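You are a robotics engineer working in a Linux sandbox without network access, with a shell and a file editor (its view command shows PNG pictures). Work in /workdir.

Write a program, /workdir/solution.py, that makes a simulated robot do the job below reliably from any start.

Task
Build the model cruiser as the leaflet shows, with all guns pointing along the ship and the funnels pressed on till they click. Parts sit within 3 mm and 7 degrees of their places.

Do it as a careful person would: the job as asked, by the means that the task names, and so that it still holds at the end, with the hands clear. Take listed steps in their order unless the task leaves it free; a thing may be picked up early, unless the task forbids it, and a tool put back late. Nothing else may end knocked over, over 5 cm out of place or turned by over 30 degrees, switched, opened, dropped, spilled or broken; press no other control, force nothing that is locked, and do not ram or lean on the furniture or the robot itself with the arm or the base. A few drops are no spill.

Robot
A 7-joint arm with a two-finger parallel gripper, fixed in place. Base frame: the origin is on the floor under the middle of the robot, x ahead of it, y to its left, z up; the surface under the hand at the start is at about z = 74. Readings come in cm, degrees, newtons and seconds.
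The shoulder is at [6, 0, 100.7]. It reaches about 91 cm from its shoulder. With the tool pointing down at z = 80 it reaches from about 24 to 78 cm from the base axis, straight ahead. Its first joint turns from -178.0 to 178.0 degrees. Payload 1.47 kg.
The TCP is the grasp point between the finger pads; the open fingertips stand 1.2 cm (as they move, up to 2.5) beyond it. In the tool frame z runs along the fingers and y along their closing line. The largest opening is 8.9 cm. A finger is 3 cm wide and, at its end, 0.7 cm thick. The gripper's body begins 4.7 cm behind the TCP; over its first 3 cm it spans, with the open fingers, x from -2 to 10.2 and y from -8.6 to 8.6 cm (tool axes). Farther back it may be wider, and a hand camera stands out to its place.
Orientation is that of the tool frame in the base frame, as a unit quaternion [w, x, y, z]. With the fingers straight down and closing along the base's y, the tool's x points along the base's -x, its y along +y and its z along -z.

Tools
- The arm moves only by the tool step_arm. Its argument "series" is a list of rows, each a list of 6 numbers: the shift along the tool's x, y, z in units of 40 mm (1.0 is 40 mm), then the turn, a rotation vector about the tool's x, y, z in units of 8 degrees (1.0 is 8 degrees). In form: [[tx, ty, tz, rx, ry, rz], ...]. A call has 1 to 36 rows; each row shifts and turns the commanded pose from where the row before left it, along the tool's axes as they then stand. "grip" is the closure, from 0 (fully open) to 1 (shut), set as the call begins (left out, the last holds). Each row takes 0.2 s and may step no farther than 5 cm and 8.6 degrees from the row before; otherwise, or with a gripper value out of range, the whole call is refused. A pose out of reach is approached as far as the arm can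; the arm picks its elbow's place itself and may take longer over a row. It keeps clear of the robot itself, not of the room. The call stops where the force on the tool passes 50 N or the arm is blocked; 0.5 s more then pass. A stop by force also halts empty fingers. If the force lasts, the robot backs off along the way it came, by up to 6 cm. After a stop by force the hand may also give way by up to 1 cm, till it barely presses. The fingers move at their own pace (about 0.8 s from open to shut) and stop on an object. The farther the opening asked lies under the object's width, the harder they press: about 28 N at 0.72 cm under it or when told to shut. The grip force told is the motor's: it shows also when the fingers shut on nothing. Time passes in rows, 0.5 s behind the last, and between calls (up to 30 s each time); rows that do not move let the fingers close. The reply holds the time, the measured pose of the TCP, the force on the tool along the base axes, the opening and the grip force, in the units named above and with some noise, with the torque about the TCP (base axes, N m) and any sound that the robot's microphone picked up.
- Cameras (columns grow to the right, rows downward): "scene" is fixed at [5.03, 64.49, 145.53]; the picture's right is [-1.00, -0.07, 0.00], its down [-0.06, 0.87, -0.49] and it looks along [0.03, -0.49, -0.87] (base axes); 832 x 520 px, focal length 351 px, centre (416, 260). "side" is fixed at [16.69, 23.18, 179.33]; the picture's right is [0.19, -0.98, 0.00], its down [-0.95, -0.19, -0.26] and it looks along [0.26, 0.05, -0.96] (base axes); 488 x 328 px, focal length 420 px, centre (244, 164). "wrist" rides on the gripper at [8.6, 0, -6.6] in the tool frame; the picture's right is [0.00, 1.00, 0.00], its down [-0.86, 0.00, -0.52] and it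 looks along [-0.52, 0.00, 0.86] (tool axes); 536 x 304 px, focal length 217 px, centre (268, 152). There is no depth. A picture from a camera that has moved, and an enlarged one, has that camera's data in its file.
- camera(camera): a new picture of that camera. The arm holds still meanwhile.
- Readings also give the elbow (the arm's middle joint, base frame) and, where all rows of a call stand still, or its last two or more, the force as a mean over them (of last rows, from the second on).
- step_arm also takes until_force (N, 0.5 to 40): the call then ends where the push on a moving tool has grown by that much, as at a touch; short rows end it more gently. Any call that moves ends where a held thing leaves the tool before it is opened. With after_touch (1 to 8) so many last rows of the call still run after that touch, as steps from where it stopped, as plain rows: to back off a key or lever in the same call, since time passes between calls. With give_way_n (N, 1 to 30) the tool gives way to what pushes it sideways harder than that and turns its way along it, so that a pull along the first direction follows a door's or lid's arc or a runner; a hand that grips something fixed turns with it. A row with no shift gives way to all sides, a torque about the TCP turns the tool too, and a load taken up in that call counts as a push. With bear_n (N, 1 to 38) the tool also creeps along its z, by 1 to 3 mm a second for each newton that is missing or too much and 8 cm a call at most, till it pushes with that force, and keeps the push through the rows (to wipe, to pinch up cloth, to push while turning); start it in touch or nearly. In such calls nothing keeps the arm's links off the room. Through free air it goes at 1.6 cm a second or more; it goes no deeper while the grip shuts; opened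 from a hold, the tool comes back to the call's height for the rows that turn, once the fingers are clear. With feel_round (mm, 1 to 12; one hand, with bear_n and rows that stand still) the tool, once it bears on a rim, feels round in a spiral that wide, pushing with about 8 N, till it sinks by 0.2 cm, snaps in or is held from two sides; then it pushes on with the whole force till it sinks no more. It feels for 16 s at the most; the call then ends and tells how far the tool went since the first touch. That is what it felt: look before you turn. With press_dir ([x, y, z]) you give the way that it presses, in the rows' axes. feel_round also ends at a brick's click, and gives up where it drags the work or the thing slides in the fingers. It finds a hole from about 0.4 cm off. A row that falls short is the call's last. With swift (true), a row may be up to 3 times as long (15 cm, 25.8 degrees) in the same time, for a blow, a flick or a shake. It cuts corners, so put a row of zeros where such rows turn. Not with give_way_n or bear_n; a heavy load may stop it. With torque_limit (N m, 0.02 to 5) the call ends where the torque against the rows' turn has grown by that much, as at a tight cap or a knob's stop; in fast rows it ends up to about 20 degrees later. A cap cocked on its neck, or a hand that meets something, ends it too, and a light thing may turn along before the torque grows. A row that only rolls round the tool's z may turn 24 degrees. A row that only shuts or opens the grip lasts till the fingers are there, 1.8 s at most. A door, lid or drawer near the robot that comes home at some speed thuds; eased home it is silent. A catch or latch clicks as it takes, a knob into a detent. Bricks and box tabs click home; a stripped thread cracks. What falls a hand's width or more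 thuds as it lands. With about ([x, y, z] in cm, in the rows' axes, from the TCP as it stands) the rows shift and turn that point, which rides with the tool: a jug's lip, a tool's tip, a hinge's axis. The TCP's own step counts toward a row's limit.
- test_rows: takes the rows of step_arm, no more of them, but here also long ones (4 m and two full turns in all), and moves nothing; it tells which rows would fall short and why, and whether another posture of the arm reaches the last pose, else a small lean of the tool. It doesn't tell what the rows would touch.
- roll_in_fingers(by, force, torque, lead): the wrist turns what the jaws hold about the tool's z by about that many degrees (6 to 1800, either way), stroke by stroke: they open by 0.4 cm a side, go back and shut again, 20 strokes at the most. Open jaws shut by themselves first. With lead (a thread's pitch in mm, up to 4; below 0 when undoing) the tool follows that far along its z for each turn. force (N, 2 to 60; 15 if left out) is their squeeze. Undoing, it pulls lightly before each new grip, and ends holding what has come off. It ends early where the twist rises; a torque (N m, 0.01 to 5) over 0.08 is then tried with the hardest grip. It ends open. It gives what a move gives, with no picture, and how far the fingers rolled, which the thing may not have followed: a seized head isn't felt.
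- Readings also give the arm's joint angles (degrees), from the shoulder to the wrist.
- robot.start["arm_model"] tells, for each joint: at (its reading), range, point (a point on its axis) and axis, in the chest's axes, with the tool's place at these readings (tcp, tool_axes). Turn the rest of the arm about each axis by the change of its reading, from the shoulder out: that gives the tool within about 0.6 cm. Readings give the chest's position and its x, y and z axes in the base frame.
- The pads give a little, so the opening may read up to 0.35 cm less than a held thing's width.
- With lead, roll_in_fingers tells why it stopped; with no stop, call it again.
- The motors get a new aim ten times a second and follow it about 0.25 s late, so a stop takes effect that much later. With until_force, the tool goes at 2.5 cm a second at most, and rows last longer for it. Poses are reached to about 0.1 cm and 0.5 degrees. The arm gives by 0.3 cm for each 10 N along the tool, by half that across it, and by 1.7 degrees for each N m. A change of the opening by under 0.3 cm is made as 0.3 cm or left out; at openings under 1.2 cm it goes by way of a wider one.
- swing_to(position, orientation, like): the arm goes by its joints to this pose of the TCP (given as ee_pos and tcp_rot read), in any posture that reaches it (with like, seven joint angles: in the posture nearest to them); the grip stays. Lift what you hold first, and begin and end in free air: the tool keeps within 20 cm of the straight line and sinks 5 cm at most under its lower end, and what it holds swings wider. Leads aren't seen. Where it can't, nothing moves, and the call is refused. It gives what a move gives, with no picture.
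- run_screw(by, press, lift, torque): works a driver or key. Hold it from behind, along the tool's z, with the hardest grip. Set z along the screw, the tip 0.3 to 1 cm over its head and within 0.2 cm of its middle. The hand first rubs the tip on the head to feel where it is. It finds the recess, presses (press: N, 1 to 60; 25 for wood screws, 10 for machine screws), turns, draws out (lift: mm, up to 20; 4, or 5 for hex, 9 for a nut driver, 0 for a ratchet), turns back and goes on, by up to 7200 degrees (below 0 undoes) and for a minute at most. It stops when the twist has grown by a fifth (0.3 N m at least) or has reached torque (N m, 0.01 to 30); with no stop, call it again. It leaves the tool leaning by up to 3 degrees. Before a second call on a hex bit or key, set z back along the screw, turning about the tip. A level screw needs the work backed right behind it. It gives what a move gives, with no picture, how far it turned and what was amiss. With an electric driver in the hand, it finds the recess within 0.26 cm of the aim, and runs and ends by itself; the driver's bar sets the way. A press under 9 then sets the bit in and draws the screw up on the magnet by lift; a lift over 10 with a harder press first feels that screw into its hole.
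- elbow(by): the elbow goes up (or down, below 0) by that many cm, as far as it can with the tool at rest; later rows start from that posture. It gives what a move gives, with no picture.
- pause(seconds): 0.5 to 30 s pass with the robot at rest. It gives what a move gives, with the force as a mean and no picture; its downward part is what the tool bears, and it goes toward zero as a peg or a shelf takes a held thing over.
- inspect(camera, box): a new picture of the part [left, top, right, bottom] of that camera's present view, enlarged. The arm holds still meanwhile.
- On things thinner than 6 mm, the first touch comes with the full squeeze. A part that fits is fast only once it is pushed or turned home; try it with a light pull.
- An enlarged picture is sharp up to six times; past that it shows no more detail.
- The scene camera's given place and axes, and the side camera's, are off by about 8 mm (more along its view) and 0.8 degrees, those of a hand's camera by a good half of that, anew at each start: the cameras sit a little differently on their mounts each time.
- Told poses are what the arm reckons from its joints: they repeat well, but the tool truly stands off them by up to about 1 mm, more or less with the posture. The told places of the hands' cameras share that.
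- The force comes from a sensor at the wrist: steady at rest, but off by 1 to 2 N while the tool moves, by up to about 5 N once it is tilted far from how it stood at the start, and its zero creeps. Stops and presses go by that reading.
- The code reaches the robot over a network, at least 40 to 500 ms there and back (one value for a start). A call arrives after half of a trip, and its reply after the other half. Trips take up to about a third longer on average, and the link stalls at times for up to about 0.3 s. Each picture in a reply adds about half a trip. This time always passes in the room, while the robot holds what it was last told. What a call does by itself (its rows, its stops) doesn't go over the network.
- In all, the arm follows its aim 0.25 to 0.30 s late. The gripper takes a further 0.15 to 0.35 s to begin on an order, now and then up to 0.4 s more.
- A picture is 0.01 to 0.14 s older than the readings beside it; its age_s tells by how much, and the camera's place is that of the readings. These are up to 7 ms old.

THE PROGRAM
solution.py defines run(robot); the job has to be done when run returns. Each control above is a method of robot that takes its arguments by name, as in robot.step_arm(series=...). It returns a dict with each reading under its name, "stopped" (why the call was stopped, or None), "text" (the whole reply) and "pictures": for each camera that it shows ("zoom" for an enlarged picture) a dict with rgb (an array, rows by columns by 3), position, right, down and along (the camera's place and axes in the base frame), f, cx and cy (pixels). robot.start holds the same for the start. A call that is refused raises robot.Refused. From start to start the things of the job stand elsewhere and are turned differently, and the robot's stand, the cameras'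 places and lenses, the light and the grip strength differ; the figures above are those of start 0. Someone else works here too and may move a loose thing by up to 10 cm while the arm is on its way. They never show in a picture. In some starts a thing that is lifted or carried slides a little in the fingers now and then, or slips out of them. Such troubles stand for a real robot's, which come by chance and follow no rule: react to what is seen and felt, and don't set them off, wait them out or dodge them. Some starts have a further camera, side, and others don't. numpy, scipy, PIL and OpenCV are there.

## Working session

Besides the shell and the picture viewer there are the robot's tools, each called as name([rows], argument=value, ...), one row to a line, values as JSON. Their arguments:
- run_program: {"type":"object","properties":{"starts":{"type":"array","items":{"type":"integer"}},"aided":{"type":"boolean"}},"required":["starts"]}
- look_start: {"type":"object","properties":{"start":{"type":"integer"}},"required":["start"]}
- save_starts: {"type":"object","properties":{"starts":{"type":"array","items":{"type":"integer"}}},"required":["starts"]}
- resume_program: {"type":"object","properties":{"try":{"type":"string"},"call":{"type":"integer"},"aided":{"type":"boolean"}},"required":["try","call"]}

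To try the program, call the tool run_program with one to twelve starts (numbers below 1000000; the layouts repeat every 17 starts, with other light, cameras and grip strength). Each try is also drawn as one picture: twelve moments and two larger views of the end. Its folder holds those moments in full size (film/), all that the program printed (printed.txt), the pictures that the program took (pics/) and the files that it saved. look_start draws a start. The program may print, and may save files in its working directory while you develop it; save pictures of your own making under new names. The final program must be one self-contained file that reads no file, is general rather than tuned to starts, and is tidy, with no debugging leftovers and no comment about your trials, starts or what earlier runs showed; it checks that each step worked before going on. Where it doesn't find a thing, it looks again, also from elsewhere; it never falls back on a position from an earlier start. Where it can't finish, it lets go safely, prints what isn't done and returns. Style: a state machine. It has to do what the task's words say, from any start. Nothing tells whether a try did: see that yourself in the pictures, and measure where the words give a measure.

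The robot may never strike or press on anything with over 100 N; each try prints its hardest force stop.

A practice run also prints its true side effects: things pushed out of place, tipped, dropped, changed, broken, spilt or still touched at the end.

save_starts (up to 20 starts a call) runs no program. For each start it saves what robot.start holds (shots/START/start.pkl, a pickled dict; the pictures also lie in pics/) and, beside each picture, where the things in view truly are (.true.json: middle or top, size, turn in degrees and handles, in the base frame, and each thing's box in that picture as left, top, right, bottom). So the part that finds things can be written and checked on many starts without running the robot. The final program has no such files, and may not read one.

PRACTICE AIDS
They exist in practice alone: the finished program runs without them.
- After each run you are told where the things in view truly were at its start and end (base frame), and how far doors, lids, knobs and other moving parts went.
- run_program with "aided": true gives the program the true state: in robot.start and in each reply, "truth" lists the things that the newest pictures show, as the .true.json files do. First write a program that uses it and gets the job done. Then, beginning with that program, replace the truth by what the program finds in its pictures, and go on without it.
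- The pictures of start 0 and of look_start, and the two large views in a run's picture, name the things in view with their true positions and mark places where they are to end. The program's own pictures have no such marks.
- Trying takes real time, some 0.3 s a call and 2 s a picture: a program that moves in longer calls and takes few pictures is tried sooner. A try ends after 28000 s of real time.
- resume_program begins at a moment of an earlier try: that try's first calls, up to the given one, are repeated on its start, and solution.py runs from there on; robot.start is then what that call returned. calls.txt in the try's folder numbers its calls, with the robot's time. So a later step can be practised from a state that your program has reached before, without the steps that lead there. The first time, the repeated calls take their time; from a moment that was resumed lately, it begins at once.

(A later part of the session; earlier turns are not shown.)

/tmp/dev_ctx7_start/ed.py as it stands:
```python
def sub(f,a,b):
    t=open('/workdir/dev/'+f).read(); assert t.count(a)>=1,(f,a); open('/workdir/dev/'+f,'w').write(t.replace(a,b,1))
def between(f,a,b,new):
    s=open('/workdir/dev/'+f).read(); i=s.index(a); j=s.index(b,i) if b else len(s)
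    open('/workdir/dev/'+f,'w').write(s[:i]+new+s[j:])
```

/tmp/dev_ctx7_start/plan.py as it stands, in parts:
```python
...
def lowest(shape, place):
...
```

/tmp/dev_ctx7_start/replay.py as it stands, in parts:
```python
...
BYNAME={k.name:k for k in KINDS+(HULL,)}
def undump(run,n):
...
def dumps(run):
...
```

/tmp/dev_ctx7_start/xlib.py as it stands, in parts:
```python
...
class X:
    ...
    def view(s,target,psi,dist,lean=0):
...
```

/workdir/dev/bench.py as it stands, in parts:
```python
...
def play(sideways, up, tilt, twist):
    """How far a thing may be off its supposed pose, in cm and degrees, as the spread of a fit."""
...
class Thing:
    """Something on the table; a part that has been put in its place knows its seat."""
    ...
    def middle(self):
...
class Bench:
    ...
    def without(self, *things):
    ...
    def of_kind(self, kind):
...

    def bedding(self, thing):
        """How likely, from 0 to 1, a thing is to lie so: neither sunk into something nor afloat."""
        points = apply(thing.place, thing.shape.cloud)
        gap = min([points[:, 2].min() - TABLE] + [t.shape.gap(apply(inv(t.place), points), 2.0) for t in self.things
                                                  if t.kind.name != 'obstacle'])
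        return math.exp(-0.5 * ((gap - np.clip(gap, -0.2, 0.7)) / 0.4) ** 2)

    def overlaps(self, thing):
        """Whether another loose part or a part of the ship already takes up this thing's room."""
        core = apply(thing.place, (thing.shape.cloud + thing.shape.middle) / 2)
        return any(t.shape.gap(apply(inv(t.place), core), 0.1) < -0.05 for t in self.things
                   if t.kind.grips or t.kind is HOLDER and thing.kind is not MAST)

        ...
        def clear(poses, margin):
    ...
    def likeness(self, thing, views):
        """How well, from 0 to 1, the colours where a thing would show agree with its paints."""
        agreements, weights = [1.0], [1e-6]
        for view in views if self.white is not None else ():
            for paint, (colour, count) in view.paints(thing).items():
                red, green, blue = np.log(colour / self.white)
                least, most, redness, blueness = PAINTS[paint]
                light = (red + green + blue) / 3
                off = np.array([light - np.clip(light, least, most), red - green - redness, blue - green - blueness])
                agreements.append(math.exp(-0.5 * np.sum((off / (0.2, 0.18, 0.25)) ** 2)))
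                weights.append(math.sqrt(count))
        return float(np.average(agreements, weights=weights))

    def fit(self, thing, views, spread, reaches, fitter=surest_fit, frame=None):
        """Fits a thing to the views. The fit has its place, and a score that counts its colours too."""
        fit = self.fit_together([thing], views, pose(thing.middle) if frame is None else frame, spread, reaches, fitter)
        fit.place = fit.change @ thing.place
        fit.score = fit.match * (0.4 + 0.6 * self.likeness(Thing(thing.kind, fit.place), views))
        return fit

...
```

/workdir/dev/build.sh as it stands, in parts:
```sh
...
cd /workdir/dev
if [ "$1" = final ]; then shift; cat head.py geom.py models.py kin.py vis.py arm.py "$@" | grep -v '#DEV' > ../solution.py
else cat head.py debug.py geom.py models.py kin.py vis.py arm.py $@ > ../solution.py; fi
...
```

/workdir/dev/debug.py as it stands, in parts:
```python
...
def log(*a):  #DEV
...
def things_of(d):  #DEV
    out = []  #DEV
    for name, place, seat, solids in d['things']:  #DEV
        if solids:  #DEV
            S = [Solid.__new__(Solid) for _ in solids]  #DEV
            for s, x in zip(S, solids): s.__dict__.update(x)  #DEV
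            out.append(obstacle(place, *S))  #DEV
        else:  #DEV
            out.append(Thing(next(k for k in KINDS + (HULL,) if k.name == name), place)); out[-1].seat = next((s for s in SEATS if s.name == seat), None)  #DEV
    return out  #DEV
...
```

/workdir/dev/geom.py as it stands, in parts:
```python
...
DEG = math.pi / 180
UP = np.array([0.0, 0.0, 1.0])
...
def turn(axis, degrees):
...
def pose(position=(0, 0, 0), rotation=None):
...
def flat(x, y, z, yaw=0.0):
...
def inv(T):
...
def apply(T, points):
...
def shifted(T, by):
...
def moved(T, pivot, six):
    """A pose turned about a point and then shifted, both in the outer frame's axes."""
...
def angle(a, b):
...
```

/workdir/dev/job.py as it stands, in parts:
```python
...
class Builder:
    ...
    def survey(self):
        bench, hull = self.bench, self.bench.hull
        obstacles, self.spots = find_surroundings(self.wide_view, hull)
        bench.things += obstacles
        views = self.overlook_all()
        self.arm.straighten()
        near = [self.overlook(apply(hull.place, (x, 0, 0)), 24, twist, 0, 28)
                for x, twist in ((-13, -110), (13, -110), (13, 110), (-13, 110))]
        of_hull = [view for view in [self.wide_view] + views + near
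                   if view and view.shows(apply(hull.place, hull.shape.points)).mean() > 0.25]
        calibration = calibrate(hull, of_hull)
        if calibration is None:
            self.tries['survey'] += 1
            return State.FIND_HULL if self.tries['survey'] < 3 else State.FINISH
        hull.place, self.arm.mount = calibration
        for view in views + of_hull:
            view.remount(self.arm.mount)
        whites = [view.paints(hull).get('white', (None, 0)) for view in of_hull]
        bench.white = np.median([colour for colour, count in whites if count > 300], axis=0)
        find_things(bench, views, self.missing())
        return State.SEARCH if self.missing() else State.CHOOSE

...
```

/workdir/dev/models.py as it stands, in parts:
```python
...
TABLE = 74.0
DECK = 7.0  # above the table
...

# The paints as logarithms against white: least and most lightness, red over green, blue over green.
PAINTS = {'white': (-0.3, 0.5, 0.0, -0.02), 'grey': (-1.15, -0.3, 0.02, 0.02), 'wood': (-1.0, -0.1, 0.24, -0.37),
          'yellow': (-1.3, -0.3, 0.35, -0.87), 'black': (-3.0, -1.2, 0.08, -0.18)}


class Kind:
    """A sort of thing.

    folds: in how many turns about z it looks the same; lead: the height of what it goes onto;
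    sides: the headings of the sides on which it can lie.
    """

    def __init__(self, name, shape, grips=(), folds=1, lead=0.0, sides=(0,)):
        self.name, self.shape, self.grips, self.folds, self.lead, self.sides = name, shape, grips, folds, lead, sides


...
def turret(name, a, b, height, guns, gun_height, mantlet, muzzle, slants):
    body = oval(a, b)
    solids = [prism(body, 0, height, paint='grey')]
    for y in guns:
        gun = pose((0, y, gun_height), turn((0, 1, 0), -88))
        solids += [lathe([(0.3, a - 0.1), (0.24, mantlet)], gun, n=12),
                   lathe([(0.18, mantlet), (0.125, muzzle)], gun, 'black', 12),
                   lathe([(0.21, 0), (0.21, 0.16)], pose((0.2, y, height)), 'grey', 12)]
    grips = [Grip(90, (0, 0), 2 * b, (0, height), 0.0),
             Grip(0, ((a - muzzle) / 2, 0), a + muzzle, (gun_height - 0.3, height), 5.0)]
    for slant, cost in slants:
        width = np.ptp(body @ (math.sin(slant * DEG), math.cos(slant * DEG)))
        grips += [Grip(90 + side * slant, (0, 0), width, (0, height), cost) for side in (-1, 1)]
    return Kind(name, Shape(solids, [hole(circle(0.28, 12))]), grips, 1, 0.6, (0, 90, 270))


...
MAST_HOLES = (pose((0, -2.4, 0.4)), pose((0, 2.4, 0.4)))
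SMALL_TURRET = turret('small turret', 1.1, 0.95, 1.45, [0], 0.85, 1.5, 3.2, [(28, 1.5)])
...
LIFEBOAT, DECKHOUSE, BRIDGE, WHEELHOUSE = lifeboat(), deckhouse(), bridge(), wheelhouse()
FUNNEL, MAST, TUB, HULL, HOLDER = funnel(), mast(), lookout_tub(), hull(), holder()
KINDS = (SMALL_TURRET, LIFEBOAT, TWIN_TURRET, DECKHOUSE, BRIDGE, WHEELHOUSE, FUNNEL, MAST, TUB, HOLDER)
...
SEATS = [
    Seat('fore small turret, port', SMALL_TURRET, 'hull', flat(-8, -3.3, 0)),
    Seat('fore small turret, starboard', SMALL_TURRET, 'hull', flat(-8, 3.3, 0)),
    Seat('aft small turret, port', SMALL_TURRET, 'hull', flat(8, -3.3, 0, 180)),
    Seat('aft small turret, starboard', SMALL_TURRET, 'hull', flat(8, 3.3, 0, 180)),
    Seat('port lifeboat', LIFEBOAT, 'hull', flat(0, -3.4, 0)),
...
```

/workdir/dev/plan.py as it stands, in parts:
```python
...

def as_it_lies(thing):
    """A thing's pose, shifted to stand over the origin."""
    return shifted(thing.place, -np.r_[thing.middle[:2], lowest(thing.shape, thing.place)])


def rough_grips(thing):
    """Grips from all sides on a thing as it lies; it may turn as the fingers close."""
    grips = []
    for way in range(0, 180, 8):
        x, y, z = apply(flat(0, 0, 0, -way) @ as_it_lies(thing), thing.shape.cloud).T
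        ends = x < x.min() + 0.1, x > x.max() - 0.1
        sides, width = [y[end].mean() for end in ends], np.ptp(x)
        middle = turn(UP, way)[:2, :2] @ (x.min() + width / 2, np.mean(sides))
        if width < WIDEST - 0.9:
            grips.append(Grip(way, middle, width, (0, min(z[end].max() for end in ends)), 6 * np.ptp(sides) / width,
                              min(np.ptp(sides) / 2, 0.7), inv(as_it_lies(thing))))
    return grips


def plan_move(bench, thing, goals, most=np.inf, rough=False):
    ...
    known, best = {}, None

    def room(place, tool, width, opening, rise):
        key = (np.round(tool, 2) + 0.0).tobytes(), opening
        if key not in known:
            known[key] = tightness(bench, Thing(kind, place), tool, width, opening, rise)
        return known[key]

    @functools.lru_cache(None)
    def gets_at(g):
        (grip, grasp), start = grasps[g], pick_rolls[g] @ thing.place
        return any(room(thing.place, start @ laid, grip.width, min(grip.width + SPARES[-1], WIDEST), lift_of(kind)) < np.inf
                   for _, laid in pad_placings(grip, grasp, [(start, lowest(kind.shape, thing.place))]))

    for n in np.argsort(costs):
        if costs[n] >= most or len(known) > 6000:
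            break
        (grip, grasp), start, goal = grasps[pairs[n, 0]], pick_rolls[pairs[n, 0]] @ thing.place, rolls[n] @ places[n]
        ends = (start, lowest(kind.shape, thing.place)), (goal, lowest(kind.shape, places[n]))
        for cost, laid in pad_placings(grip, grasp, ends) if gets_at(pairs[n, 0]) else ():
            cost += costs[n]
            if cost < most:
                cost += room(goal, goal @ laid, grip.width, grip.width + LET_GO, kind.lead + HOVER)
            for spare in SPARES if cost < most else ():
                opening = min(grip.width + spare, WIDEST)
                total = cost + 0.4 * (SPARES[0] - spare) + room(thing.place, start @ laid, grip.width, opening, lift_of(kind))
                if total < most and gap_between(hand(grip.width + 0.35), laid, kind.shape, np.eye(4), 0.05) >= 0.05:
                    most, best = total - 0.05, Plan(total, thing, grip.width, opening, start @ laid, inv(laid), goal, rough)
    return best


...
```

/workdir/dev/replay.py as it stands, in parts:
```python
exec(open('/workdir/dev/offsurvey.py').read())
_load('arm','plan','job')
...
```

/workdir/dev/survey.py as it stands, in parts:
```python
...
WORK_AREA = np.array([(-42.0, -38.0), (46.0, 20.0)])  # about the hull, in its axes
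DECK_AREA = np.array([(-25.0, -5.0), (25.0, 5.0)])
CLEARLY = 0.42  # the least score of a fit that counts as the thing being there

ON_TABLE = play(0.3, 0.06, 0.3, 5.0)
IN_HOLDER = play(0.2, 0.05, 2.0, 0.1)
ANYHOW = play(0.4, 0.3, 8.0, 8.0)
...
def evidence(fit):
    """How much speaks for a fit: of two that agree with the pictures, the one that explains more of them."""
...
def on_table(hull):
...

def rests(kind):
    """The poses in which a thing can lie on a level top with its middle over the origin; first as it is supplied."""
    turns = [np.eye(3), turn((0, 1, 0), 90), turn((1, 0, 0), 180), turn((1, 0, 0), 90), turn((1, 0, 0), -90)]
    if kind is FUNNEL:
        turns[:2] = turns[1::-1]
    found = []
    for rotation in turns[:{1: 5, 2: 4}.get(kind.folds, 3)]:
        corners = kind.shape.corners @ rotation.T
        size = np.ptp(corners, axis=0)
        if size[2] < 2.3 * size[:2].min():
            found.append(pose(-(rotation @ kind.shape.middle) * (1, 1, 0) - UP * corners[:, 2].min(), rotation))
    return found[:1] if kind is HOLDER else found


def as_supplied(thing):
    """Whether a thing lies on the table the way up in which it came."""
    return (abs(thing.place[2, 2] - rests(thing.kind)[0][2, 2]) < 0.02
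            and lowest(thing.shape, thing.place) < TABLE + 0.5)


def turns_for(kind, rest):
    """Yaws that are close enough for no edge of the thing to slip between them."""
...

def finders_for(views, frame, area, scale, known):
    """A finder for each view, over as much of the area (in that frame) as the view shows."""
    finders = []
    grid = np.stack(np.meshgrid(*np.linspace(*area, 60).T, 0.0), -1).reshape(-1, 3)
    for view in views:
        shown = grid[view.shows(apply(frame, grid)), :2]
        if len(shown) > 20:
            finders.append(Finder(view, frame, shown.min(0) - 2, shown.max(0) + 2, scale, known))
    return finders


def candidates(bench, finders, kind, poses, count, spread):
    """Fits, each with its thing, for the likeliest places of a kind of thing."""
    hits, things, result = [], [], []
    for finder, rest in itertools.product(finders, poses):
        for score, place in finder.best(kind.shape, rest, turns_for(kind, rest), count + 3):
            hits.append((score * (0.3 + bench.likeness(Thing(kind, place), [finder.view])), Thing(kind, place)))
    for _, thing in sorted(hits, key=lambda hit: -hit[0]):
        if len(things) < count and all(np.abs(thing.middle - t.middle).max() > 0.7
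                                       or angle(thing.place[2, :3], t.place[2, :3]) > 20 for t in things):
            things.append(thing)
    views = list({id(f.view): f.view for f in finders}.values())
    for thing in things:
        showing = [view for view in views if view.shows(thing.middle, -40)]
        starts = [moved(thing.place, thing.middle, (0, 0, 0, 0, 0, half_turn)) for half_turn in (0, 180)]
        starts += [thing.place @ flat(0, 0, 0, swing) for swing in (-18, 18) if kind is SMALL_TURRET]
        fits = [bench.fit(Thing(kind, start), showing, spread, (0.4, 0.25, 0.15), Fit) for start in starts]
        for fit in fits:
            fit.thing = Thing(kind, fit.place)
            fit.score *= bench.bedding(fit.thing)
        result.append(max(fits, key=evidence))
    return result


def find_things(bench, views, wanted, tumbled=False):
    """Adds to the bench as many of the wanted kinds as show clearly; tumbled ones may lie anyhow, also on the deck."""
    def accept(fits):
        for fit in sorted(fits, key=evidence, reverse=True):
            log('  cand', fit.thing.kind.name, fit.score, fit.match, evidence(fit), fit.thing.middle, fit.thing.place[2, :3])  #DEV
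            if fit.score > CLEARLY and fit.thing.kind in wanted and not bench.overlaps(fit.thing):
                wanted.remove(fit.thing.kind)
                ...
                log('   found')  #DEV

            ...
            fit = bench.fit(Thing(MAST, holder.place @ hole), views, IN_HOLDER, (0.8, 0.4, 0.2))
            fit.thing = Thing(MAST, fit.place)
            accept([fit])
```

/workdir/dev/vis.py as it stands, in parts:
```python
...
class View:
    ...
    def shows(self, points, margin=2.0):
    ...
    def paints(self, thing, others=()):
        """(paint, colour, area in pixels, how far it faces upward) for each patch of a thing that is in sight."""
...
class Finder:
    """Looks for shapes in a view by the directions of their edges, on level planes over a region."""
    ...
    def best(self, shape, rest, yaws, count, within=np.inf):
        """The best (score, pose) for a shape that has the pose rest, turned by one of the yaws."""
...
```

```bash
cd /workdir; sed -i "s/for s, x in zip(S, solids): s.__dict__.update(x)  #DEV/for s, x in zip(S, solids): s.__dict__.update(x, patches=[])  #DEV/" dev/debug.py; time python3 /tmp/col.py
```

```text
black funnel side                  n 271 [-3.05 -2.14 -1.79] [-0.06  0.18  0.39] [-0.43 -0.16 -0.  ]
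black funnel up                    n 311 [-2.13 -1.6  -1.12] [0.01 0.12 0.31] [-0.34  0.    0.07]
black mast side                    n  68 [-2.39 -2.01 -1.37] [-0.05  0.17  0.41] [-0.5  -0.19 -0.06]
black mast up                      n   8 [-2.52 -2.   -1.42] [0.04 0.12 0.35] [-0.17 -0.04  0.  ]
black small turret side            n  26 [-2.17 -1.63 -1.1 ] [0.12 0.37 0.47] [-0.53 -0.4  -0.04]
black small turret up              n 498 [-2.07 -1.39 -0.88] [-0.14  0.25  0.39] [-0.43 -0.22 -0.01]
black twin turret up               n 318 [-2.06 -1.5  -0.9 ] [-0.29  0.19  0.37] [-0.39 -0.18  0.  ]
dark deckhouse up                  n   6 [-1.2  -0.6  -0.28] [0.11 0.26 0.33] [-0.42 -0.34  0.  ]
dark small turret up               n   6 [-2.64 -1.7  -1.33] [0.1  0.11 0.11] [-0.09 -0.    0.02]
grey bridge side                   n  18 [-1.63 -1.18 -0.87] [0.13 0.24 0.29] [-0.26 -0.16  0.  ]
grey bridge up                     n  88 [-1.44 -0.89 -0.49] [0.01 0.13 0.26] [-0.22 -0.06  0.05]
grey deckhouse side                n  38 [-1.65 -1.24 -0.84] [0.06 0.2  0.3 ] [-0.25 -0.17 -0.02]
grey deckhouse up                  n 854 [-1.55 -0.76 -0.26] [-0.01  0.1   0.29] [-0.26 -0.03  0.07]
grey hull side                     n 150 [-1.57 -0.97 -0.48] [0.02 0.2  0.32] [-0.35 -0.17  0.02]
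grey hull up                       n 193 [-1.19 -0.65 -0.38] [0.   0.15 0.3 ] [-0.28 -0.09  0.05]
grey small turret side             n 496 [-2.12 -1.53 -0.96] [-0.12  0.16  0.32] [-0.31 -0.1   0.05]
grey small turret up               n 767 [-1.15 -0.67 -0.27] [-0.04  0.05  0.11] [-0.02  0.05  0.1 ]
grey twin turret side              n 161 [-2.45 -1.5  -1.08] [-0.17  0.08  0.28] [-0.21 -0.06  0.06]
grey twin turret up                n 289 [-1.18 -0.68 -0.21] [-0.03  0.05  0.12] [-0.01  0.05  0.08]
pale bridge side                   n 100 [-1.64 -0.88 -0.53] [-0.01  0.11  0.22] [-0.27 -0.14 -0.01]
pale deckhouse side                n 120 [-1.67 -1.08 -0.62] [-0.07  0.13  0.29] [-0.27 -0.17 -0.03]
pale deckhouse up                  n   6 [-0.7  -0.64 -0.4 ] [0.28 0.33 0.33] [-0.41 -0.38 -0.27]
red lifeboat side                  n 209 [-2.5  -1.82 -1.17] [0.01 0.5  0.78] [-0.8  -0.55 -0.16]
red wheelhouse side                n  91 [-2.79 -2.1  -1.26] [0.09 0.59 0.78] [-0.8  -0.54 -0.18]
white hull side                    n  83 [-1.87 -1.   -0.54] [0.1  0.23 0.3 ] [-0.34 -0.21 -0.09]
white hull up                      n  64 [-0.47  0.    0.18] [-0.14 -0.    0.12] [-0.1   0.    0.15]
white lifeboat side                n  44 [-1.07 -0.48 -0.18] [0.   0.1  0.29] [-0.3  -0.14 -0.06]
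white lifeboat up                  n 465 [-0.64 -0.16  0.05] [-0.04  0.07  0.19] [-0.2  -0.12 -0.01]
white lookout tub side             n 178 [-1.55 -0.94 -0.29] [-0.07  0.08  0.19] [-0.2  -0.11 -0.04]
white lookout tub up               n 200 [-0.66 -0.11  0.08] [-0.07  0.04  0.14] [-0.1  -0.02  0.08]
white wheelhouse side              n  33 [-0.97 -0.59 -0.42] [0.05 0.12 0.23] [-0.2  -0.06 -0.01]
white wheelhouse up                n 108 [-0.37 -0.01  0.11] [-0.09  0.    0.12] [-0.08 -0.    0.09]
wood bridge up                     n 116 [-1.41 -0.62 -0.36] [0.18 0.3  0.37] [-0.47 -0.37 -0.19]
wood deckhouse up                  n 195 [-1.29 -0.54 -0.27] [0.21 0.29 0.37] [-0.45 -0.37 -0.28]
wood hull side                     n  16 [-2.18 -1.78 -0.94] [-0.15  0.56  0.81] [-0.67 -0.25 -0.08]
wood hull up                       n 196 [-1.13 -0.62 -0.23] [0.19 0.28 0.37] [-0.45 -0.36 -0.26]
wood mast holder side              n  38 [-1.73 -1.51 -1.28] [0.21 0.31 0.39] [-0.54 -0.46 -0.3 ]
wood mast holder up                n  38 [-0.5  -0.28 -0.18] [0.14 0.23 0.38] [-0.41 -0.37 -0.28]
yellow funnel side                 n 211 [-2.41 -1.23 -0.85] [0.27 0.45 0.56] [-1.15 -0.95 -0.72]
yellow funnel up                   n 187 [-1.26 -0.74 -0.36] [0.25 0.38 0.48] [-1.13 -0.95 -0.68]
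yellow hull side                   n 128 [-1.92 -1.48 -0.62] [0.25 0.52 0.64] [-1.16 -0.96 -0.2 ]
yellow hull up                     n 164 [-1.41 -0.8  -0.2 ] [0.07 0.37 0.47] [-0.94 -0.71 -0.36]
yellow mast side                   n  79 [-1.47 -1.23 -0.65] [0.23 0.48 0.55] [-1.1  -0.89 -0.38]
yellow mast up                     n  28 [-1.69 -1.34 -0.8 ] [0.31 0.37 0.47] [-0.84 -0.62 -0.49]
real	0m39.886s
user	0m39.309s
sys	0m0.385s
```

```bash
cd /workdir; cat > /tmp/e.py <<'EOF'
exec(open('/workdir/dev/ed.py').read())
between('models.py','# The paints as log','class Kind','''# The paints as logarithms against white: least and most lightness, red over green, blue over green.
# They hold for a top; a wall looks darker and warmer by WALL_SHADE. Of a hole, only the lightness counts.
PAINTS = {'white': (-0.7, 0.3, 0.03, -0.05), 'grey': (-1.3, -0.25, 0.07, 0.02), 'wood': (-1.25, -0.2, 0.28, -0.37),
          'yellow': (-1.35, -0.1, 0.38, -0.88), 'red': (-1.9, -0.4, 0.55, -0.48), 'black': (-4.0, -1.15, 0.11, -0.04),
          'hole': (-4.0, -1.2, 0.0, 0.0)}
WALL_SHADE = np.array([-0.9, -0.5, 0.07, -0.1])


''')
sub('models.py',"gun, 'black', 12),","gun, n=12),")
s=open('/workdir/dev/models.py').read().replace("'dark'","'hole'").replace("'pale'","'white'"); open('/workdir/dev/models.py','w').write(s)
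between('bench.py','''            for paint, (colour, count)''','''        return float(np.average''','''            for paint, colour, area, upward in view.paints(thing, self.without(thing).things):
                red, green, blue = np.log(colour / self.white)
                least, most, redness, blueness = PAINTS[paint] + WALL_SHADE * min(1.2 * (1 - upward), 1)
                light = (red + green + blue) / 3
                off = np.array([light - np.clip(light, least, most), red - green - redness, blue - green - blueness])
                agreements.append(math.exp(-0.5 * np.sum((off / (0.2, 0.16, 0.2))[:1 if paint == 'hole' else 3] ** 2)))
                weights.append(math.sqrt(area) * (1.2 + max(upward, 0)))
''')
sub('bench.py','''self.likeness(Thing(thing.kind, fit.place), views))''','''self.without(thing).likeness(fit.thing, views))''')
sub('bench.py','''        fit.place = fit.change @ thing.place
''','''        fit.place = fit.change @ thing.place
        fit.thing = Thing(thing.kind, fit.place)
''')
sub('bench.py','''view.paints(thing, self.without(thing).things)''','''view.paints(thing, self.things)''')
sub('job.py','''        whites = [view.paints(hull).get('white', (None, 0)) for view in of_hull]
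        bench.white = np.median([colour for colour, count in whites if count > 300], axis=0)
''','''        bench.white = np.median([colour for view in of_hull for paint, colour, area, upward in view.paints(hull)
                                 if paint == 'white' and upward > 0.9 and area > 200], axis=0)
''')
between('survey.py','def rests(kind):','def as_supplied','''@functools.lru_cache(None)
def rests(kind):
    """The poses in which a thing can lie on a level top with its middle over the origin; first as it is supplied."""
    lying = [turn((-math.sin(side * DEG), math.cos(side * DEG), 0), 90) for side in kind.sides]
    standing = [np.eye(3), turn((1, 0, 0), 180)]
    turns = {HOLDER: standing[:1], MAST: lying, FUNNEL: lying + standing}.get(kind, standing + lying)
    return [as_it_lies(Thing(kind, pose(rotation=rotation))) for rotation in turns]


def as_it_lies(thing):
    """A thing's pose, shifted to stand over the origin."""
    return shifted(thing.place, -np.r_[thing.middle[:2], lowest(thing.shape, thing.place)])


''')
between('plan.py','def as_it_lies','def rough_grips','')
sub('survey.py','''            fit.thing = Thing(MAST, fit.place)
''','')
sub('survey.py','''            fit.thing = Thing(kind, fit.place)
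''','')
EOF
python3 /tmp/e.py; cat > /tmp/col2.py <<'EOF'
exec(open('/workdir/dev/replay.py').read())
import collections,random
random.seed(2)
G=collections.defaultdict(list)
for run in sorted(glob.glob('/workdir/runs/02[578]_*')):
    run=run.split('/')[-1]
    D=[n for n,name in dumps(run) if name in('search','inspect','check')]
    if run.startswith('028'): D=D[:25]
    for n in random.sample(D,min(len(D),10)):
        d=undump(run,n); b=d['bench']
        for v in d['V'][:3]:
            for t in b.things:
                if t.kind.name=='obstacle' or not v.shows(t.middle,10) or t.kind is HULL: continue
                f=b.fit(t,[v],play(.1,.1,1,2),(.2,.1),Fit)
                if f.match<.65 or f.length<2: continue
                G[t.kind.name+(' seated' if t.seat else '')].append((b.without(t).likeness(f.thing,[v]),run,n))
for k in sorted(G):
    A=np.array([g[0] for g in G[k]]); print('%-24s n%4d'%(k,len(A)),np.percentile(A,(0,2,10,50)).round(2),min(G[k])[1:])
EOF
time python3 /tmp/col2.py
```

```text
bridge                   n  43 [0.71 0.75 0.77 0.87] ('025_start27', 34)
bridge seated            n  66 [0.61 0.8  0.86 0.94] ('025_start33', 58)
deckhouse                n  77 [0.15 0.39 0.83 0.91] ('027_start50', 31)
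deckhouse seated         n  79 [0.08 0.55 0.79 0.89] ('027_start48', 39)
funnel                   n 179 [0.   0.23 0.61 0.81] ('027_start46', 32)
funnel seated            n 137 [0.43 0.6  0.73 0.86] ('025_start31', 37)
lifeboat                 n  54 [0.04 0.5  0.62 0.77] ('027_start46', 7)
lifeboat seated          n 182 [0.05 0.41 0.64 0.82] ('025_start32', 24)
lookout tub              n 122 [0.   0.67 0.78 0.91] ('027_start46', 29)
lookout tub seated       n  40 [0.64 0.69 0.75 0.92] ('025_start31', 46)
mast                     n  21 [0.05 0.05 0.22 0.62] ('025_start31', 25)
mast holder              n  37 [0.51 0.63 0.74 0.91] ('027_start48', 11)
mast seated              n  63 [0.21 0.25 0.43 0.65] ('025_start27', 59)
small turret             n  65 [0.05 0.51 0.72 0.89] ('028_start42', 3)
small turret seated      n 434 [0.28 0.75 0.82 0.92] ('025_start27', 25)
twin turret              n  71 [0.52 0.58 0.66 0.87] ('027_start48', 8)
twin turret seated       n  98 [0.72 0.79 0.82 0.91] ('025_start31', 46)
wheelhouse               n  61 [0.   0.48 0.6  0.8 ] ('025_start27', 25)
wheelhouse seated        n  54 [0.19 0.27 0.68 0.86] ('025_start32', 41)
real	0m36.415s
user	0m36.193s
sys	0m0.266s
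```

```bash
cd /workdir; cat > /tmp/col3.py <<'EOF'
exec(open('/workdir/dev/replay.py').read())
for run,n,name in [('027_start48',39,'deckhouse'),('027_start46',32,'funnel'),('027_start46',7,'lifeboat'),('025_start32',24,'lifeboat'),('027_start46',29,'lookout tub'),('025_start31',25,'mast'),('025_start27',59,'mast'),('025_start27',25,'wheelhouse'),('025_start32',41,'wheelhouse'),('025_start27',25,'small turret')]:
    d=undump(run,n); b=d['bench']
    for v in d['V'][:3]:
        for t in b.of_kind(BYNAME[name]):
            if not v.shows(t.middle,10): continue
            f=b.fit(t,[v],play(.1,.1,1,2),(.2,.1),Fit)
            if f.match<.65 or f.length<2: continue
            L=b.without(t).likeness(f.thing,[v])
            if L<.35:
                print(run,n,d['name'],name,round(L,2),'len %.1f'%f.length,[(p,int(a),round(float(u),1),(lambda r,g,bl:np.array([(r+g+bl)/3,r-g,bl-g]).round(1).tolist())(*np.log(c/b.white).astype(float))) for p,c,a,u in v.paints(f.thing,b.without(t).things)][:4])
EOF
python3 /tmp/col3.py
```

```text
027_start48 39 check deckhouse 0.08 len 21.5 [('wood', 3035, 1.0, [-1.5, 0.1, 0.0]), ('grey', 25, 0.6, [-1.0, -0.0, 0.1])]
027_start46 32 check funnel 0.0 len 9.0 [('yellow', 91, 0.6, [-2.2, 0.2, -0.2]), ('yellow', 40, -0.0, [-2.2, 0.2, -0.3])]
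027_start46 7 check lifeboat 0.04 len 12.8 [('red', 68, -0.0, [-2.3, 0.2, -0.6])]
025_start32 24 check lifeboat 0.05 len 5.9 [('red', 20, 0.0, [-2.7, 0.3, -0.5]), ('white', 20, 0.9, [-2.6, 0.4, -0.5])]
027_start46 29 check lookout tub 0.0 len 3.4 [('white', 18, -0.0, [-2.5, 0.0, -0.4]), ('white', 9, 1.0, [-2.7, 0.2, -0.5])]
025_start31 25 check mast 0.05 len 2.5 [('yellow', 156, -0.0, [-2.1, 0.5, -0.5])]
025_start27 59 check mast 0.21 len 6.1 [('yellow', 165, -0.0, [-1.3, 0.4, -0.7]), ('black', 93, 0.2, [-1.9, -0.1, -0.3])]
025_start27 25 check wheelhouse 0.0 len 5.4 [('red', 96, -0.0, [-2.4, -0.0, -0.5])]
025_start32 41 check wheelhouse 0.19 len 7.0 [('red', 154, -0.0, [-2.2, 0.7, -1.0]), ('white', 10, -0.0, [-1.2, 0.2, -0.2])]
025_start27 25 check small turret 0.28 len 7.5 [('grey', 33, 0.0, [-2.0, 0.2, -0.2]), ('grey', 40, 1.0, [-2.1, 0.0, -0.1])]
```

```bash
cd /workdir; cat > /tmp/e.py <<'EOF'
exec(open('/workdir/dev/ed.py').read())
sub('bench.py',"agreements, weights = [1.0], [1e-6]","agreements, weights = [0.7], [8.0]")
between('bench.py','    def bedding(self','    def overlaps','''    def bedding(self, thing):
        """The gap between a thing's edges and what is nearest to them; below 0 if it is sunk into something."""
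        points = apply(thing.place, thing.shape.cloud)
        near = [t for t in self.things if t.kind.name != 'obstacle'
                and np.linalg.norm(t.middle - thing.middle) < t.shape.radius + thing.shape.radius + 2]
        return min([points[:, 2].min() - TABLE] + [t.shape.gap(apply(inv(t.place), points), 2.0) for t in near])

''')
between('survey.py','def finders_for(',None,'''def finders_for(bench, views, tumbled):
    """A finder for each view and each level top that it shows: the table, and for tumbled things also the kit's."""
    tops, finders = [(on_table(bench.hull), WORK_AREA, None)], []
    tops += [(t.place @ pose(TOPS[t.kind] * UP), (t.shape.low[:2], t.shape.high[:2]), t)
             for t in bench.things if tumbled and t.kind in TOPS and t.place[2, 2] > 0.99]
    for (frame, area, owner), view in itertools.product(tops, views):
        grid = np.stack(np.meshgrid(*np.linspace(*area, 90).T, 0.0), -1).reshape(-1, 3)
        shown = grid[view.shows(apply(frame, grid)), :2]
        higher = [t for t in bench.without(owner).things if apply(t.place, t.shape.corners)[:, 2].max() > frame[2, 3]
                  and not (owner and t.kind is HULL and owner.middle[2] > TABLE + DECK)]
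        if len(shown) > 30:
            finders.append(Finder(view, frame, shown.min(0) - 3, shown.max(0) + 3, 8.0 if tumbled else 6.0, higher))
    return finders


def likely_places(bench, finders, kind, poses, count):
    """The likeliest poses of a kind of thing, each with the place of the camera that saw it so."""
    hits, chosen = [], []
    for finder, rest in itertools.product(finders, poses):
        for score, place in finder.best(kind.shape, rest, turns_for(kind, rest), min(count + 3, 7)):
            thing = Thing(kind, place)
            hits.append((score * (0.3 + bench.likeness(thing, [finder.view])), thing, finder.view.camera[:3, 3]))
    for _, thing, eye in sorted(hits, key=lambda hit: -hit[0]):
        if len(chosen) < count and all(np.abs(thing.middle - t.middle).max() > 0.7
                                       or angle(thing.place[2, :3], t.place[2, :3]) > 20 for t, _ in chosen):
            chosen.append((thing, eye))
    return chosen


def propped(bench, thing, eye):
    """Poses in which a thing would look much the same from the eye, but lean or lie on what is near it."""
    ray, poses = (eye - thing.middle) / (eye - thing.middle)[2], []
    level = np.linalg.svd((apply(thing.place, thing.shape.corners) - thing.middle) * (1, 1, 0), full_matrices=False)[2]
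    for tilt in [0 * UP] + [axis * degrees for axis in level[:2] for degrees in (-40, -20, 20, 40)]:
        place = moved(thing.place, thing.middle, np.r_[0, 0, 0, tilt])
        sunk = lowest(thing.shape, thing.place) - lowest(thing.shape, place)
        raised = (shifted(place, up * ray) for up in np.arange(sunk, 3.0, 0.3))
        poses += itertools.islice((T for T in raised if bench.bedding(Thing(thing.kind, T)) > -0.15), 1)
    return poses


def best_fit(bench, kind, starts, views, spread):
    """The fit with the most evidence from these starts and their half turns; a sunk or floating one scores less."""
    fits = []
    for start, half_turn in itertools.product(starts, (0, 180)):
        thing = Thing(kind, moved(start, Thing(kind, start).middle, (0, 0, 0, 0, 0, half_turn)))
        fit = bench.fit(thing, [view for view in views if view.shows(thing.middle, -40)], spread, (0.4, 0.25, 0.15), Fit)
        gap = bench.bedding(fit.thing)
        fit.score *= math.exp(-0.5 * ((gap - np.clip(gap, -0.25, 0.7)) / 0.4) ** 2)
        fits.append(fit)
    return max(fits, key=evidence)


def candidates(bench, views, finders, kind, count, tumbled):
    """Fits for the likeliest places of a kind of thing."""
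    hits, fits = likely_places(bench, finders, kind, rests(kind)[:None if tumbled else int(kind is not MAST)], count), []
    for thing, _ in hits:
        starts = [thing.place @ flat(0, 0, 0, swing) for swing in ((0, -18, 18) if kind is SMALL_TURRET else (0,))]
        fits.append(best_fit(bench, kind, starts, views, ANYHOW if tumbled else ON_TABLE))
    if tumbled and all(fit.score < 0.72 for fit in fits):
        fits += [best_fit(bench, kind, [thing.place] + propped(bench, thing, eye), views, ANYHOW) for thing, eye in hits[:6]]
    return fits


def find_things(bench, views, wanted, tumbled=False):
    """Adds to the bench as many of the wanted kinds as show clearly; tumbled ones may lie anyhow and on anything."""
    def accept(fits):
        for fit in sorted(fits, key=evidence, reverse=True):
            log('  cand', fit.thing.kind.name, fit.score, fit.match, evidence(fit), fit.thing.middle, fit.place[2, :3])  #DEV
            if fit.score > CLEARLY and fit.thing.kind in wanted and not bench.overlaps(fit.thing):
                wanted.remove(fit.thing.kind)
                bench.things.append(fit.thing)
                log('   found')  #DEV

    wanted = list(wanted)
    for large in (True, False) if tumbled else (True, False, False):
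        kinds = [kind for kind in KINDS if kind in wanted and (kind in (DECKHOUSE, HOLDER)) == large]
        finders = finders_for(bench, views, tumbled) if kinds else []
        accept([fit for kind in kinds
                for fit in candidates(bench, views, finders, kind, wanted.count(kind) + (9 if tumbled else 3), tumbled)])
        for holder, hole in itertools.product(bench.of_kind(HOLDER), MAST_HOLES) if large and MAST in wanted else ():
            accept([bench.fit(Thing(MAST, holder.place @ hole), views, IN_HOLDER, (0.8, 0.4, 0.2))])
''')
sub('survey.py','''DECK_AREA = np.array([(-25.0, -5.0), (25.0, 5.0)])
''','''TOPS = {HULL: 0.0, DECKHOUSE: 2.19, HOLDER: 2.5}  # the heights of the tops that a falling part may land on
''')
EOF
python3 /tmp/e.py; cat > /tmp/ts.py <<'EOF'
exec(open('/workdir/dev/replay.py').read())
import sys
def missing(b):
    kinds=[s.kind for s in SEATS]+[HOLDER]
    for t in b.things:
        if t.kind in kinds: kinds.remove(t.kind)
    return kinds
C=[]
def log(*a):
    if a[0]=='  cand': C.append(a[1:])
def case(run,n,top=2):
    d=undump(run,n); b=d['bench']; C.clear()
    tr={(t['name'],tuple(t['centre'])):t for L in d['truth'] for t in L or () if t['name'] in BYNAME}
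    b.things=[t for t in b.things if t.seat or t.kind not in KINDS or t.kind in(FUNNEL,HOLDER) or not any(v.shows(t.middle,20) for v in d['V']) or any(k[0]==t.kind.name and np.linalg.norm(t.middle-k[1])<1.2 for k in tr)]
    lost=[t for (name,c),t in tr.items() if not any(x.kind.name==name and np.linalg.norm(x.middle-c)<1.2 for x in b.things)]
    k=len(b.things); t0=time.time(); find_things(b,d['V'],missing(b),True)
    print(run[-2:],n,len(d['V']),'%.0fs'%(time.time()-t0),'TRUE',[(t['name'],t['centre'],t.get('tilt',0)) for t in lost])
    for t in b.things[k:]:
        c=[c for c in C if c[0]==t.kind.name]; me=[x for x in c if np.allclose(x[4],t.middle)][0]
        other=[x for x in c if angle(x[5],t.place[2,:3])>35 or np.linalg.norm(x[4]-t.middle)>2][:1]
        print('     ',t.kind.name,t.middle.round(1),'tilt %.0f'%angle(t.place[:3,2],UP),'score %.2f match %.2f ev %.1f'%me[1:4],*['| next %.2f ev %.1f tilt %.0f d %.0f'%(x[1],x[3],angle(x[5],UP),np.linalg.norm(x[4]-t.middle)) for x in other])
    return d,b.things[k:]
if __name__=='__main__':
    for a in sys.argv[1:]:
        r,ns=a.split(':')
        for n in ns.split(','): case(r if '_' in r else '028_start'+r,int(n))
EOF
(python3 /tmp/ts.py 42:14,30,120,128,135,182 47:8,17,46,54 > /tmp/o1 2>&1 & python3 /tmp/ts.py 43:5,7,11,28,32,42,48 44:3,7,34,43,47,65 > /tmp/o2 2>&1; wait); cat /tmp/o1 /tmp/o2
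```

```text
42 14 3 6s TRUE [('lifeboat', [36.0, 27.7, 74.8], 89)]
      lifeboat [36.  27.7 74.7] tilt 87 score 0.63 match 0.82 ev 3.1 | next 0.29 ev -0.1 tilt 174 d 0
42 30 3 25s TRUE [('lifeboat', [36.0, 27.7, 74.8], 89), ('twin turret', [52.5, 16.5, 81.9], 0)]
      twin turret [52.5 16.5 81.7] tilt 2 score 0.66 match 0.73 ev 3.6 | next 0.60 ev 2.9 tilt 176 d 0
      lifeboat [36.  27.7 74.7] tilt 84 score 0.60 match 0.88 ev 1.7 | next 0.62 ev 1.3 tilt 16 d 40
42 120 3 11s TRUE [('twin turret', [57.4, -8.2, 81.9], 10), ('lifeboat', [36.0, 27.7, 74.8], 89)]
      twin turret [57.4 -8.2 81.8] tilt 10 score 0.73 match 0.81 ev 4.4 | next 0.65 ev 3.6 tilt 174 d 0
42 128 3 40s TRUE [('lifeboat', [36.0, 27.7, 74.8], 89), ('deckhouse', [46.1, -3.4, 75.4], 0)]
      deckhouse [46.1 -3.5 75.4] tilt 4 score 0.69 match 0.73 ev 7.8 | next 0.41 ev 2.3 tilt 4 d 5
      lifeboat [36.3 27.3 74.9] tilt 80 score 0.50 match 0.74 ev 1.5 | next 0.00 ev -0.0 tilt 90 d 55
42 135 3 33s TRUE [('lifeboat', [36.0, 27.7, 74.8], 89), ('bridge', [46.7, 22.9, 75.7], 90)]
      bridge [46.7 22.8 75.8] tilt 90 score 0.73 match 0.76 ev 3.2 | next 0.54 ev 1.8 tilt 86 d 1
      lifeboat [53.2  4.2 84.5] tilt 10 score 0.52 match 0.62 ev 1.5 | next 0.50 ev 1.4 tilt 23 d 22
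42 182 3 16s TRUE [('lifeboat', [33.6, 26.3, 74.8], 89), ('bridge', [43.5, 22.2, 75.7], 90), ('mast', [47.1, -7.2, 75.1], 82)]
      lifeboat [43.7 21.7 76.2] tilt 38 score 0.44 match 0.52 ev 1.2 | next 0.44 ev 0.9 tilt 12 d 21
      mast [47.1 -7.3 75. ] tilt 84 score 0.48 match 0.83 ev 1.1 | next 0.00 ev -0.0 tilt 0 d 19
47 8 3 15s TRUE [('small turret', [33.3, 47.6, 76.9], 0)]
      small turret [33.2 47.6 76.9] tilt 0 score 0.71 match 0.73 ev 2.4 | next 0.64 ev 2.0 tilt 179 d 0
47 17 3 22s TRUE [('small turret', [33.3, 47.6, 76.9], 0), ('lifeboat', [38.6, 44.1, 74.8], 89)]
      small turret [33.3 47.6 76.9] tilt 1 score 0.74 match 0.76 ev 3.1 | next 0.67 ev 2.7 tilt 177 d 0
      lifeboat [38.6 44.1 74.7] tilt 89 score 0.57 match 0.85 ev 2.7 | next 0.33 ev 0.2 tilt 90 d 15
47 46 3 29s TRUE [('small turret', [33.2, 47.7, 76.9], 0), ('twin turret', [50.9, 31.3, 74.8], 0), ('lifeboat', [38.6, 44.1, 74.8], 89)]
      small turret [33.2 47.7 76.9] tilt 1 score 0.74 match 0.79 ev 2.3 | next 0.53 ev 1.2 tilt 95 d 0
      lifeboat [37.6 76.6 75.1] tilt 15 score 0.48 match 0.56 ev 1.3 | next 0.48 ev 0.9 tilt 34 d 7
47 54 3 9s TRUE [('small turret', [33.2, 47.7, 76.9], 0), ('twin turret', [53.4, 30.0, 74.8], 0), ('lifeboat', [38.6, 44.1, 74.8], 89)]
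      twin turret [53.4 30.  74.8] tilt 2 score 0.78 match 0.79 ev 4.9 | next 0.72 ev 4.2 tilt 179 d 0
43 5 3 9s TRUE [('small turret', [39.0, 56.6, 81.8], 90)]
      small turret [39.1 56.5 81.8] tilt 90 score 0.74 match 0.78 ev 3.0 | next 0.53 ev 1.6 tilt 8 d 0
43 7 3 13s TRUE [('small turret', [26.5, 40.5, 74.8], 90)]
      small turret [26.6 40.4 74.7] tilt 90 score 0.62 match 0.67 ev 2.2 | next 0.54 ev 1.6 tilt 95 d 0
43 11 3 16s TRUE [('small turret', [60.2, 44.0, 74.7], 0)]
      small turret [60.3 43.9 74.6] tilt 2 score 0.68 match 0.73 ev 2.6 | next 0.64 ev 2.3 tilt 180 d 0
43 28 3 10s TRUE [('lifeboat', [56.4, 46.2, 74.8], 89)]
      lifeboat [56.4 46.  74.8] tilt 84 score 0.62 match 0.81 ev 3.1 | next 0.53 ev 1.4 tilt 23 d 29
43 32 3 6s TRUE [('lifeboat', [15.5, 54.8, 74.8], 89)]
      lifeboat [15.5 54.7 74.8] tilt 86 score 0.61 match 0.82 ev 2.9 | next 0.41 ev 0.5 tilt 10 d 18
43 42 3 27s TRUE [('lifeboat', [15.5, 54.8, 74.8], 89), ('deckhouse', [43.1, 49.4, 83.4], 45)]
43 48 3 17s TRUE [('lifeboat', [15.5, 54.8, 74.8], 89), ('mast', [46.1, 56.1, 74.4], 90)]
      lifeboat [15.5 54.7 74.7] tilt 85 score 0.56 match 0.82 ev 2.1 | next 0.44 ev 1.2 tilt 117 d 0
      mast [46.1 56.  74.4] tilt 90 score 0.57 match 0.82 ev 1.9 | next 0.00 ev -0.0 tilt 0 d 41
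44 3 3 10s TRUE [('small turret', [55.8, 35.3, 74.7], 180)]
      small turret [55.8 35.2 74.5] tilt 179 score 0.74 match 0.77 ev 2.3 | next 0.77 ev 2.2 tilt 179 d 2
44 7 3 11s TRUE [('small turret', [41.6, 56.6, 81.8], 180)]
      small turret [41.6 56.6 81.6] tilt 179 score 0.87 match 0.89 ev 4.1 | next 0.73 ev 3.1 tilt 2 d 0
44 34 3 13s TRUE [('lifeboat', [47.4, 42.3, 74.8], 89)]
      lifeboat [47.4 42.3 74.7] tilt 90 score 0.60 match 0.83 ev 3.1 | next 0.61 ev 2.4 tilt 3 d 4
44 43 3 25s TRUE [('lifeboat', [44.3, 45.0, 74.8], 89), ('deckhouse', [42.9, 35.3, 76.5], 14)]
      deckhouse [42.9 35.3 76.4] tilt 14 score 0.80 match 0.83 ev 10.6 | next 0.50 ev 4.0 tilt 14 d 5
      lifeboat [44.2 45.1 74.8] tilt 87 score 0.57 match 0.87 ev 2.6 | next 0.37 ev 0.5 tilt 9 d 10
44 47 3 25s TRUE [('twin turret', [50.4, 46.1, 81.8], 0), ('lifeboat', [23.3, 54.6, 74.8], 89), ('deckhouse', [42.9, 35.3, 76.5], 14)]
      twin turret [50.4 46.2 81.8] tilt 1 score 0.70 match 0.84 ev 2.6 | next 0.56 ev 1.7 tilt 178 d 0
      lifeboat [54.4 68.7 75. ] tilt 87 score 0.65 match 0.79 ev 1.3 | next 0.42 ev 0.5 tilt 90 d 2
44 65 2 18s TRUE [('lifeboat', [23.3, 54.6, 74.8], 89), ('deckhouse', [49.6, 50.3, 83.3], 5)]
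      deckhouse [49.5 50.4 83.2] tilt 5 score 0.80 match 0.85 ev 9.1 | next 0.49 ev 3.3 tilt 5 d 5
      lifeboat [23.3 54.6 74.8] tilt 84 score 0.62 match 0.92 ev 2.3 | next 0.45 ev 1.3 tilt 172 d 1
```

```bash
cd /workdir; cat > /tmp/t1.py <<'EOF'
__name__='x'; exec(open('/tmp/ts.py').read())
for run,n in [('028_start42',14),('028_start43',28),('028_start44',34),('028_start43',48)]:
    d,T=case(run,n); b=d['bench']
    for t in T:
      for v in d['V']:
        print([(p,int(a),round(float(u),1),(lambda r,g,bl:np.array([(r+g+bl)/3,r-g,bl-g]).round(2).tolist())(*np.log(c/b.white).astype(float))) for p,c,a,u in v.paints(t,b.without(t).things)][:4])
d,T=case('028_start43',42)
for c in [c for c in C if c[0]=='deckhouse'][:8]: print(c)
EOF
python3 /tmp/t1.py | cut -c1-220
```

```text
42 14 3 6s TRUE [('lifeboat', [36.0, 27.7, 74.8], 89)]
      lifeboat [36.  27.7 74.7] tilt 87 score 0.63 match 0.82 ev 3.1 | next 0.29 ev -0.1 tilt 174 d 0
[('red', 590, 1.0, [-1.03, 0.61, -0.3]), ('white', 134, 0.9, [-0.4, 0.14, -0.13])]
[('red', 1041, 1.0, [-1.13, 0.66, -0.27]), ('white', 106, 1.0, [-0.39, 0.15, -0.12])]
[('red', 921, 1.0, [-1.2, 0.64, -0.34]), ('white', 234, 0.9, [-0.58, 0.18, -0.14])]
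43 28 3 9s TRUE [('lifeboat', [56.4, 46.2, 74.8], 89)]
      lifeboat [56.4 46.  74.8] tilt 84 score 0.62 match 0.81 ev 3.1 | next 0.53 ev 1.4 tilt 23 d 29
[('red', 378, 1.0, [-0.9, 0.6, -0.37]), ('white', 68, 0.9, [-0.33, 0.18, -0.17])]
[('red', 717, 1.0, [-1.01, 0.66, -0.33]), ('white', 91, 0.9, [-0.45, 0.22, -0.16])]
[('red', 574, 1.0, [-1.0, 0.67, -0.37]), ('white', 142, 0.9, [-0.43, 0.2, -0.22])]
44 34 3 13s TRUE [('lifeboat', [47.4, 42.3, 74.8], 89)]
      lifeboat [47.4 42.3 74.7] tilt 90 score 0.60 match 0.83 ev 3.1 | next 0.61 ev 2.4 tilt 3 d 4
[('red', 505, 1.0, [-0.9, 0.69, -0.38]), ('white', 95, 0.9, [-0.25, 0.16, -0.14])]
[('red', 712, 1.0, [-1.0, 0.73, -0.39]), ('white', 142, 0.9, [-0.29, 0.18, -0.14])]
[('red', 512, 1.0, [-0.98, 0.72, -0.37]), ('red', 146, -0.0, [-1.92, 0.34, -0.39]), ('white', 52, 1.0, [-0.34, 0.21, -0.15]), ('hole', 23, -0.0, [-2.4, 0.43, -0.32])]
43 48 3 18s TRUE [('lifeboat', [15.5, 54.8, 74.8], 89), ('mast', [46.1, 56.1, 74.4], 90)]
      lifeboat [15.5 54.7 74.7] tilt 85 score 0.56 match 0.82 ev 2.1 | next 0.44 ev 1.2 tilt 117 d 0
      mast [46.1 56.  74.4] tilt 90 score 0.57 match 0.82 ev 1.9 | next 0.00 ev -0.0 tilt 0 d 41
[]
[('red', 480, 1.0, [-1.33, 0.69, -0.38]), ('white', 49, 1.0, [-0.73, 0.26, -0.22])]
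[('red', 362, 1.0, [-1.38, 0.71, -0.39]), ('white', 91, 0.9, [-0.83, 0.3, -0.22])]
[('yellow', 96, 0.7, [-0.72, 0.26, -0.49]), ('black', 79, 0.8, [-1.49, -0.2, -0.25])]
[('black', 131, 0.8, [-1.35, -0.03, -0.19])]
[('yellow', 591, 0.8, [-0.88, 0.37, -0.77]), ('black', 146, 0.8, [-1.37, -0.06, -0.16])]
43 42 3 31s TRUE [('lifeboat', [15.5, 54.8, 74.8], 89), ('deckhouse', [43.1, 49.4, 83.4], 45)]
('deckhouse', 0.3969921569975782, 0.5713091486037658, 1.7632062893922849, array([42.305, 48.232, 83.411]), array([-0.002, -0.997,  0.079]))
('deckhouse', 0.3969921569975782, 0.5713091486037658, 1.7632062893922849, array([42.305, 48.232, 83.411]), array([-0.002, -0.997,  0.079]))
('deckhouse', 0.39215095031561753, 0.5041478679719199, 1.4827501511639969, array([41.794, 47.877, 83.297]), array([-0.   ,  0.997, -0.078]))
('deckhouse', 0.3443237604346303, 0.3973529493285671, 0.9618547253099182, array([43.557, 49.785, 82.985]), array([-0.015,  0.049,  0.999]))
('deckhouse', 0.3443237604346303, 0.3973529493285671, 0.9618547253099182, array([43.557, 49.785, 82.985]), array([-0.015,  0.049,  0.999]))
('deckhouse', 0.3118608943915297, 0.44670831146288686, 0.1622768995428643, array([42.139, 46.841, 83.813]), array([ 0.007,  0.069, -0.998]))
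('deckhouse', 0.2939943053048061, 0.45995712437783043, -0.0819839218195632, array([41.086, 47.48 , 84.059]), array([-0.   , -0.043, -0.999]))
('deckhouse', 0.2859310889027842, 0.38627300699562334, -0.29092437669341625, array([41.729, 51.391, 83.865]), array([-0.014,  0.32 ,  0.947]))
```

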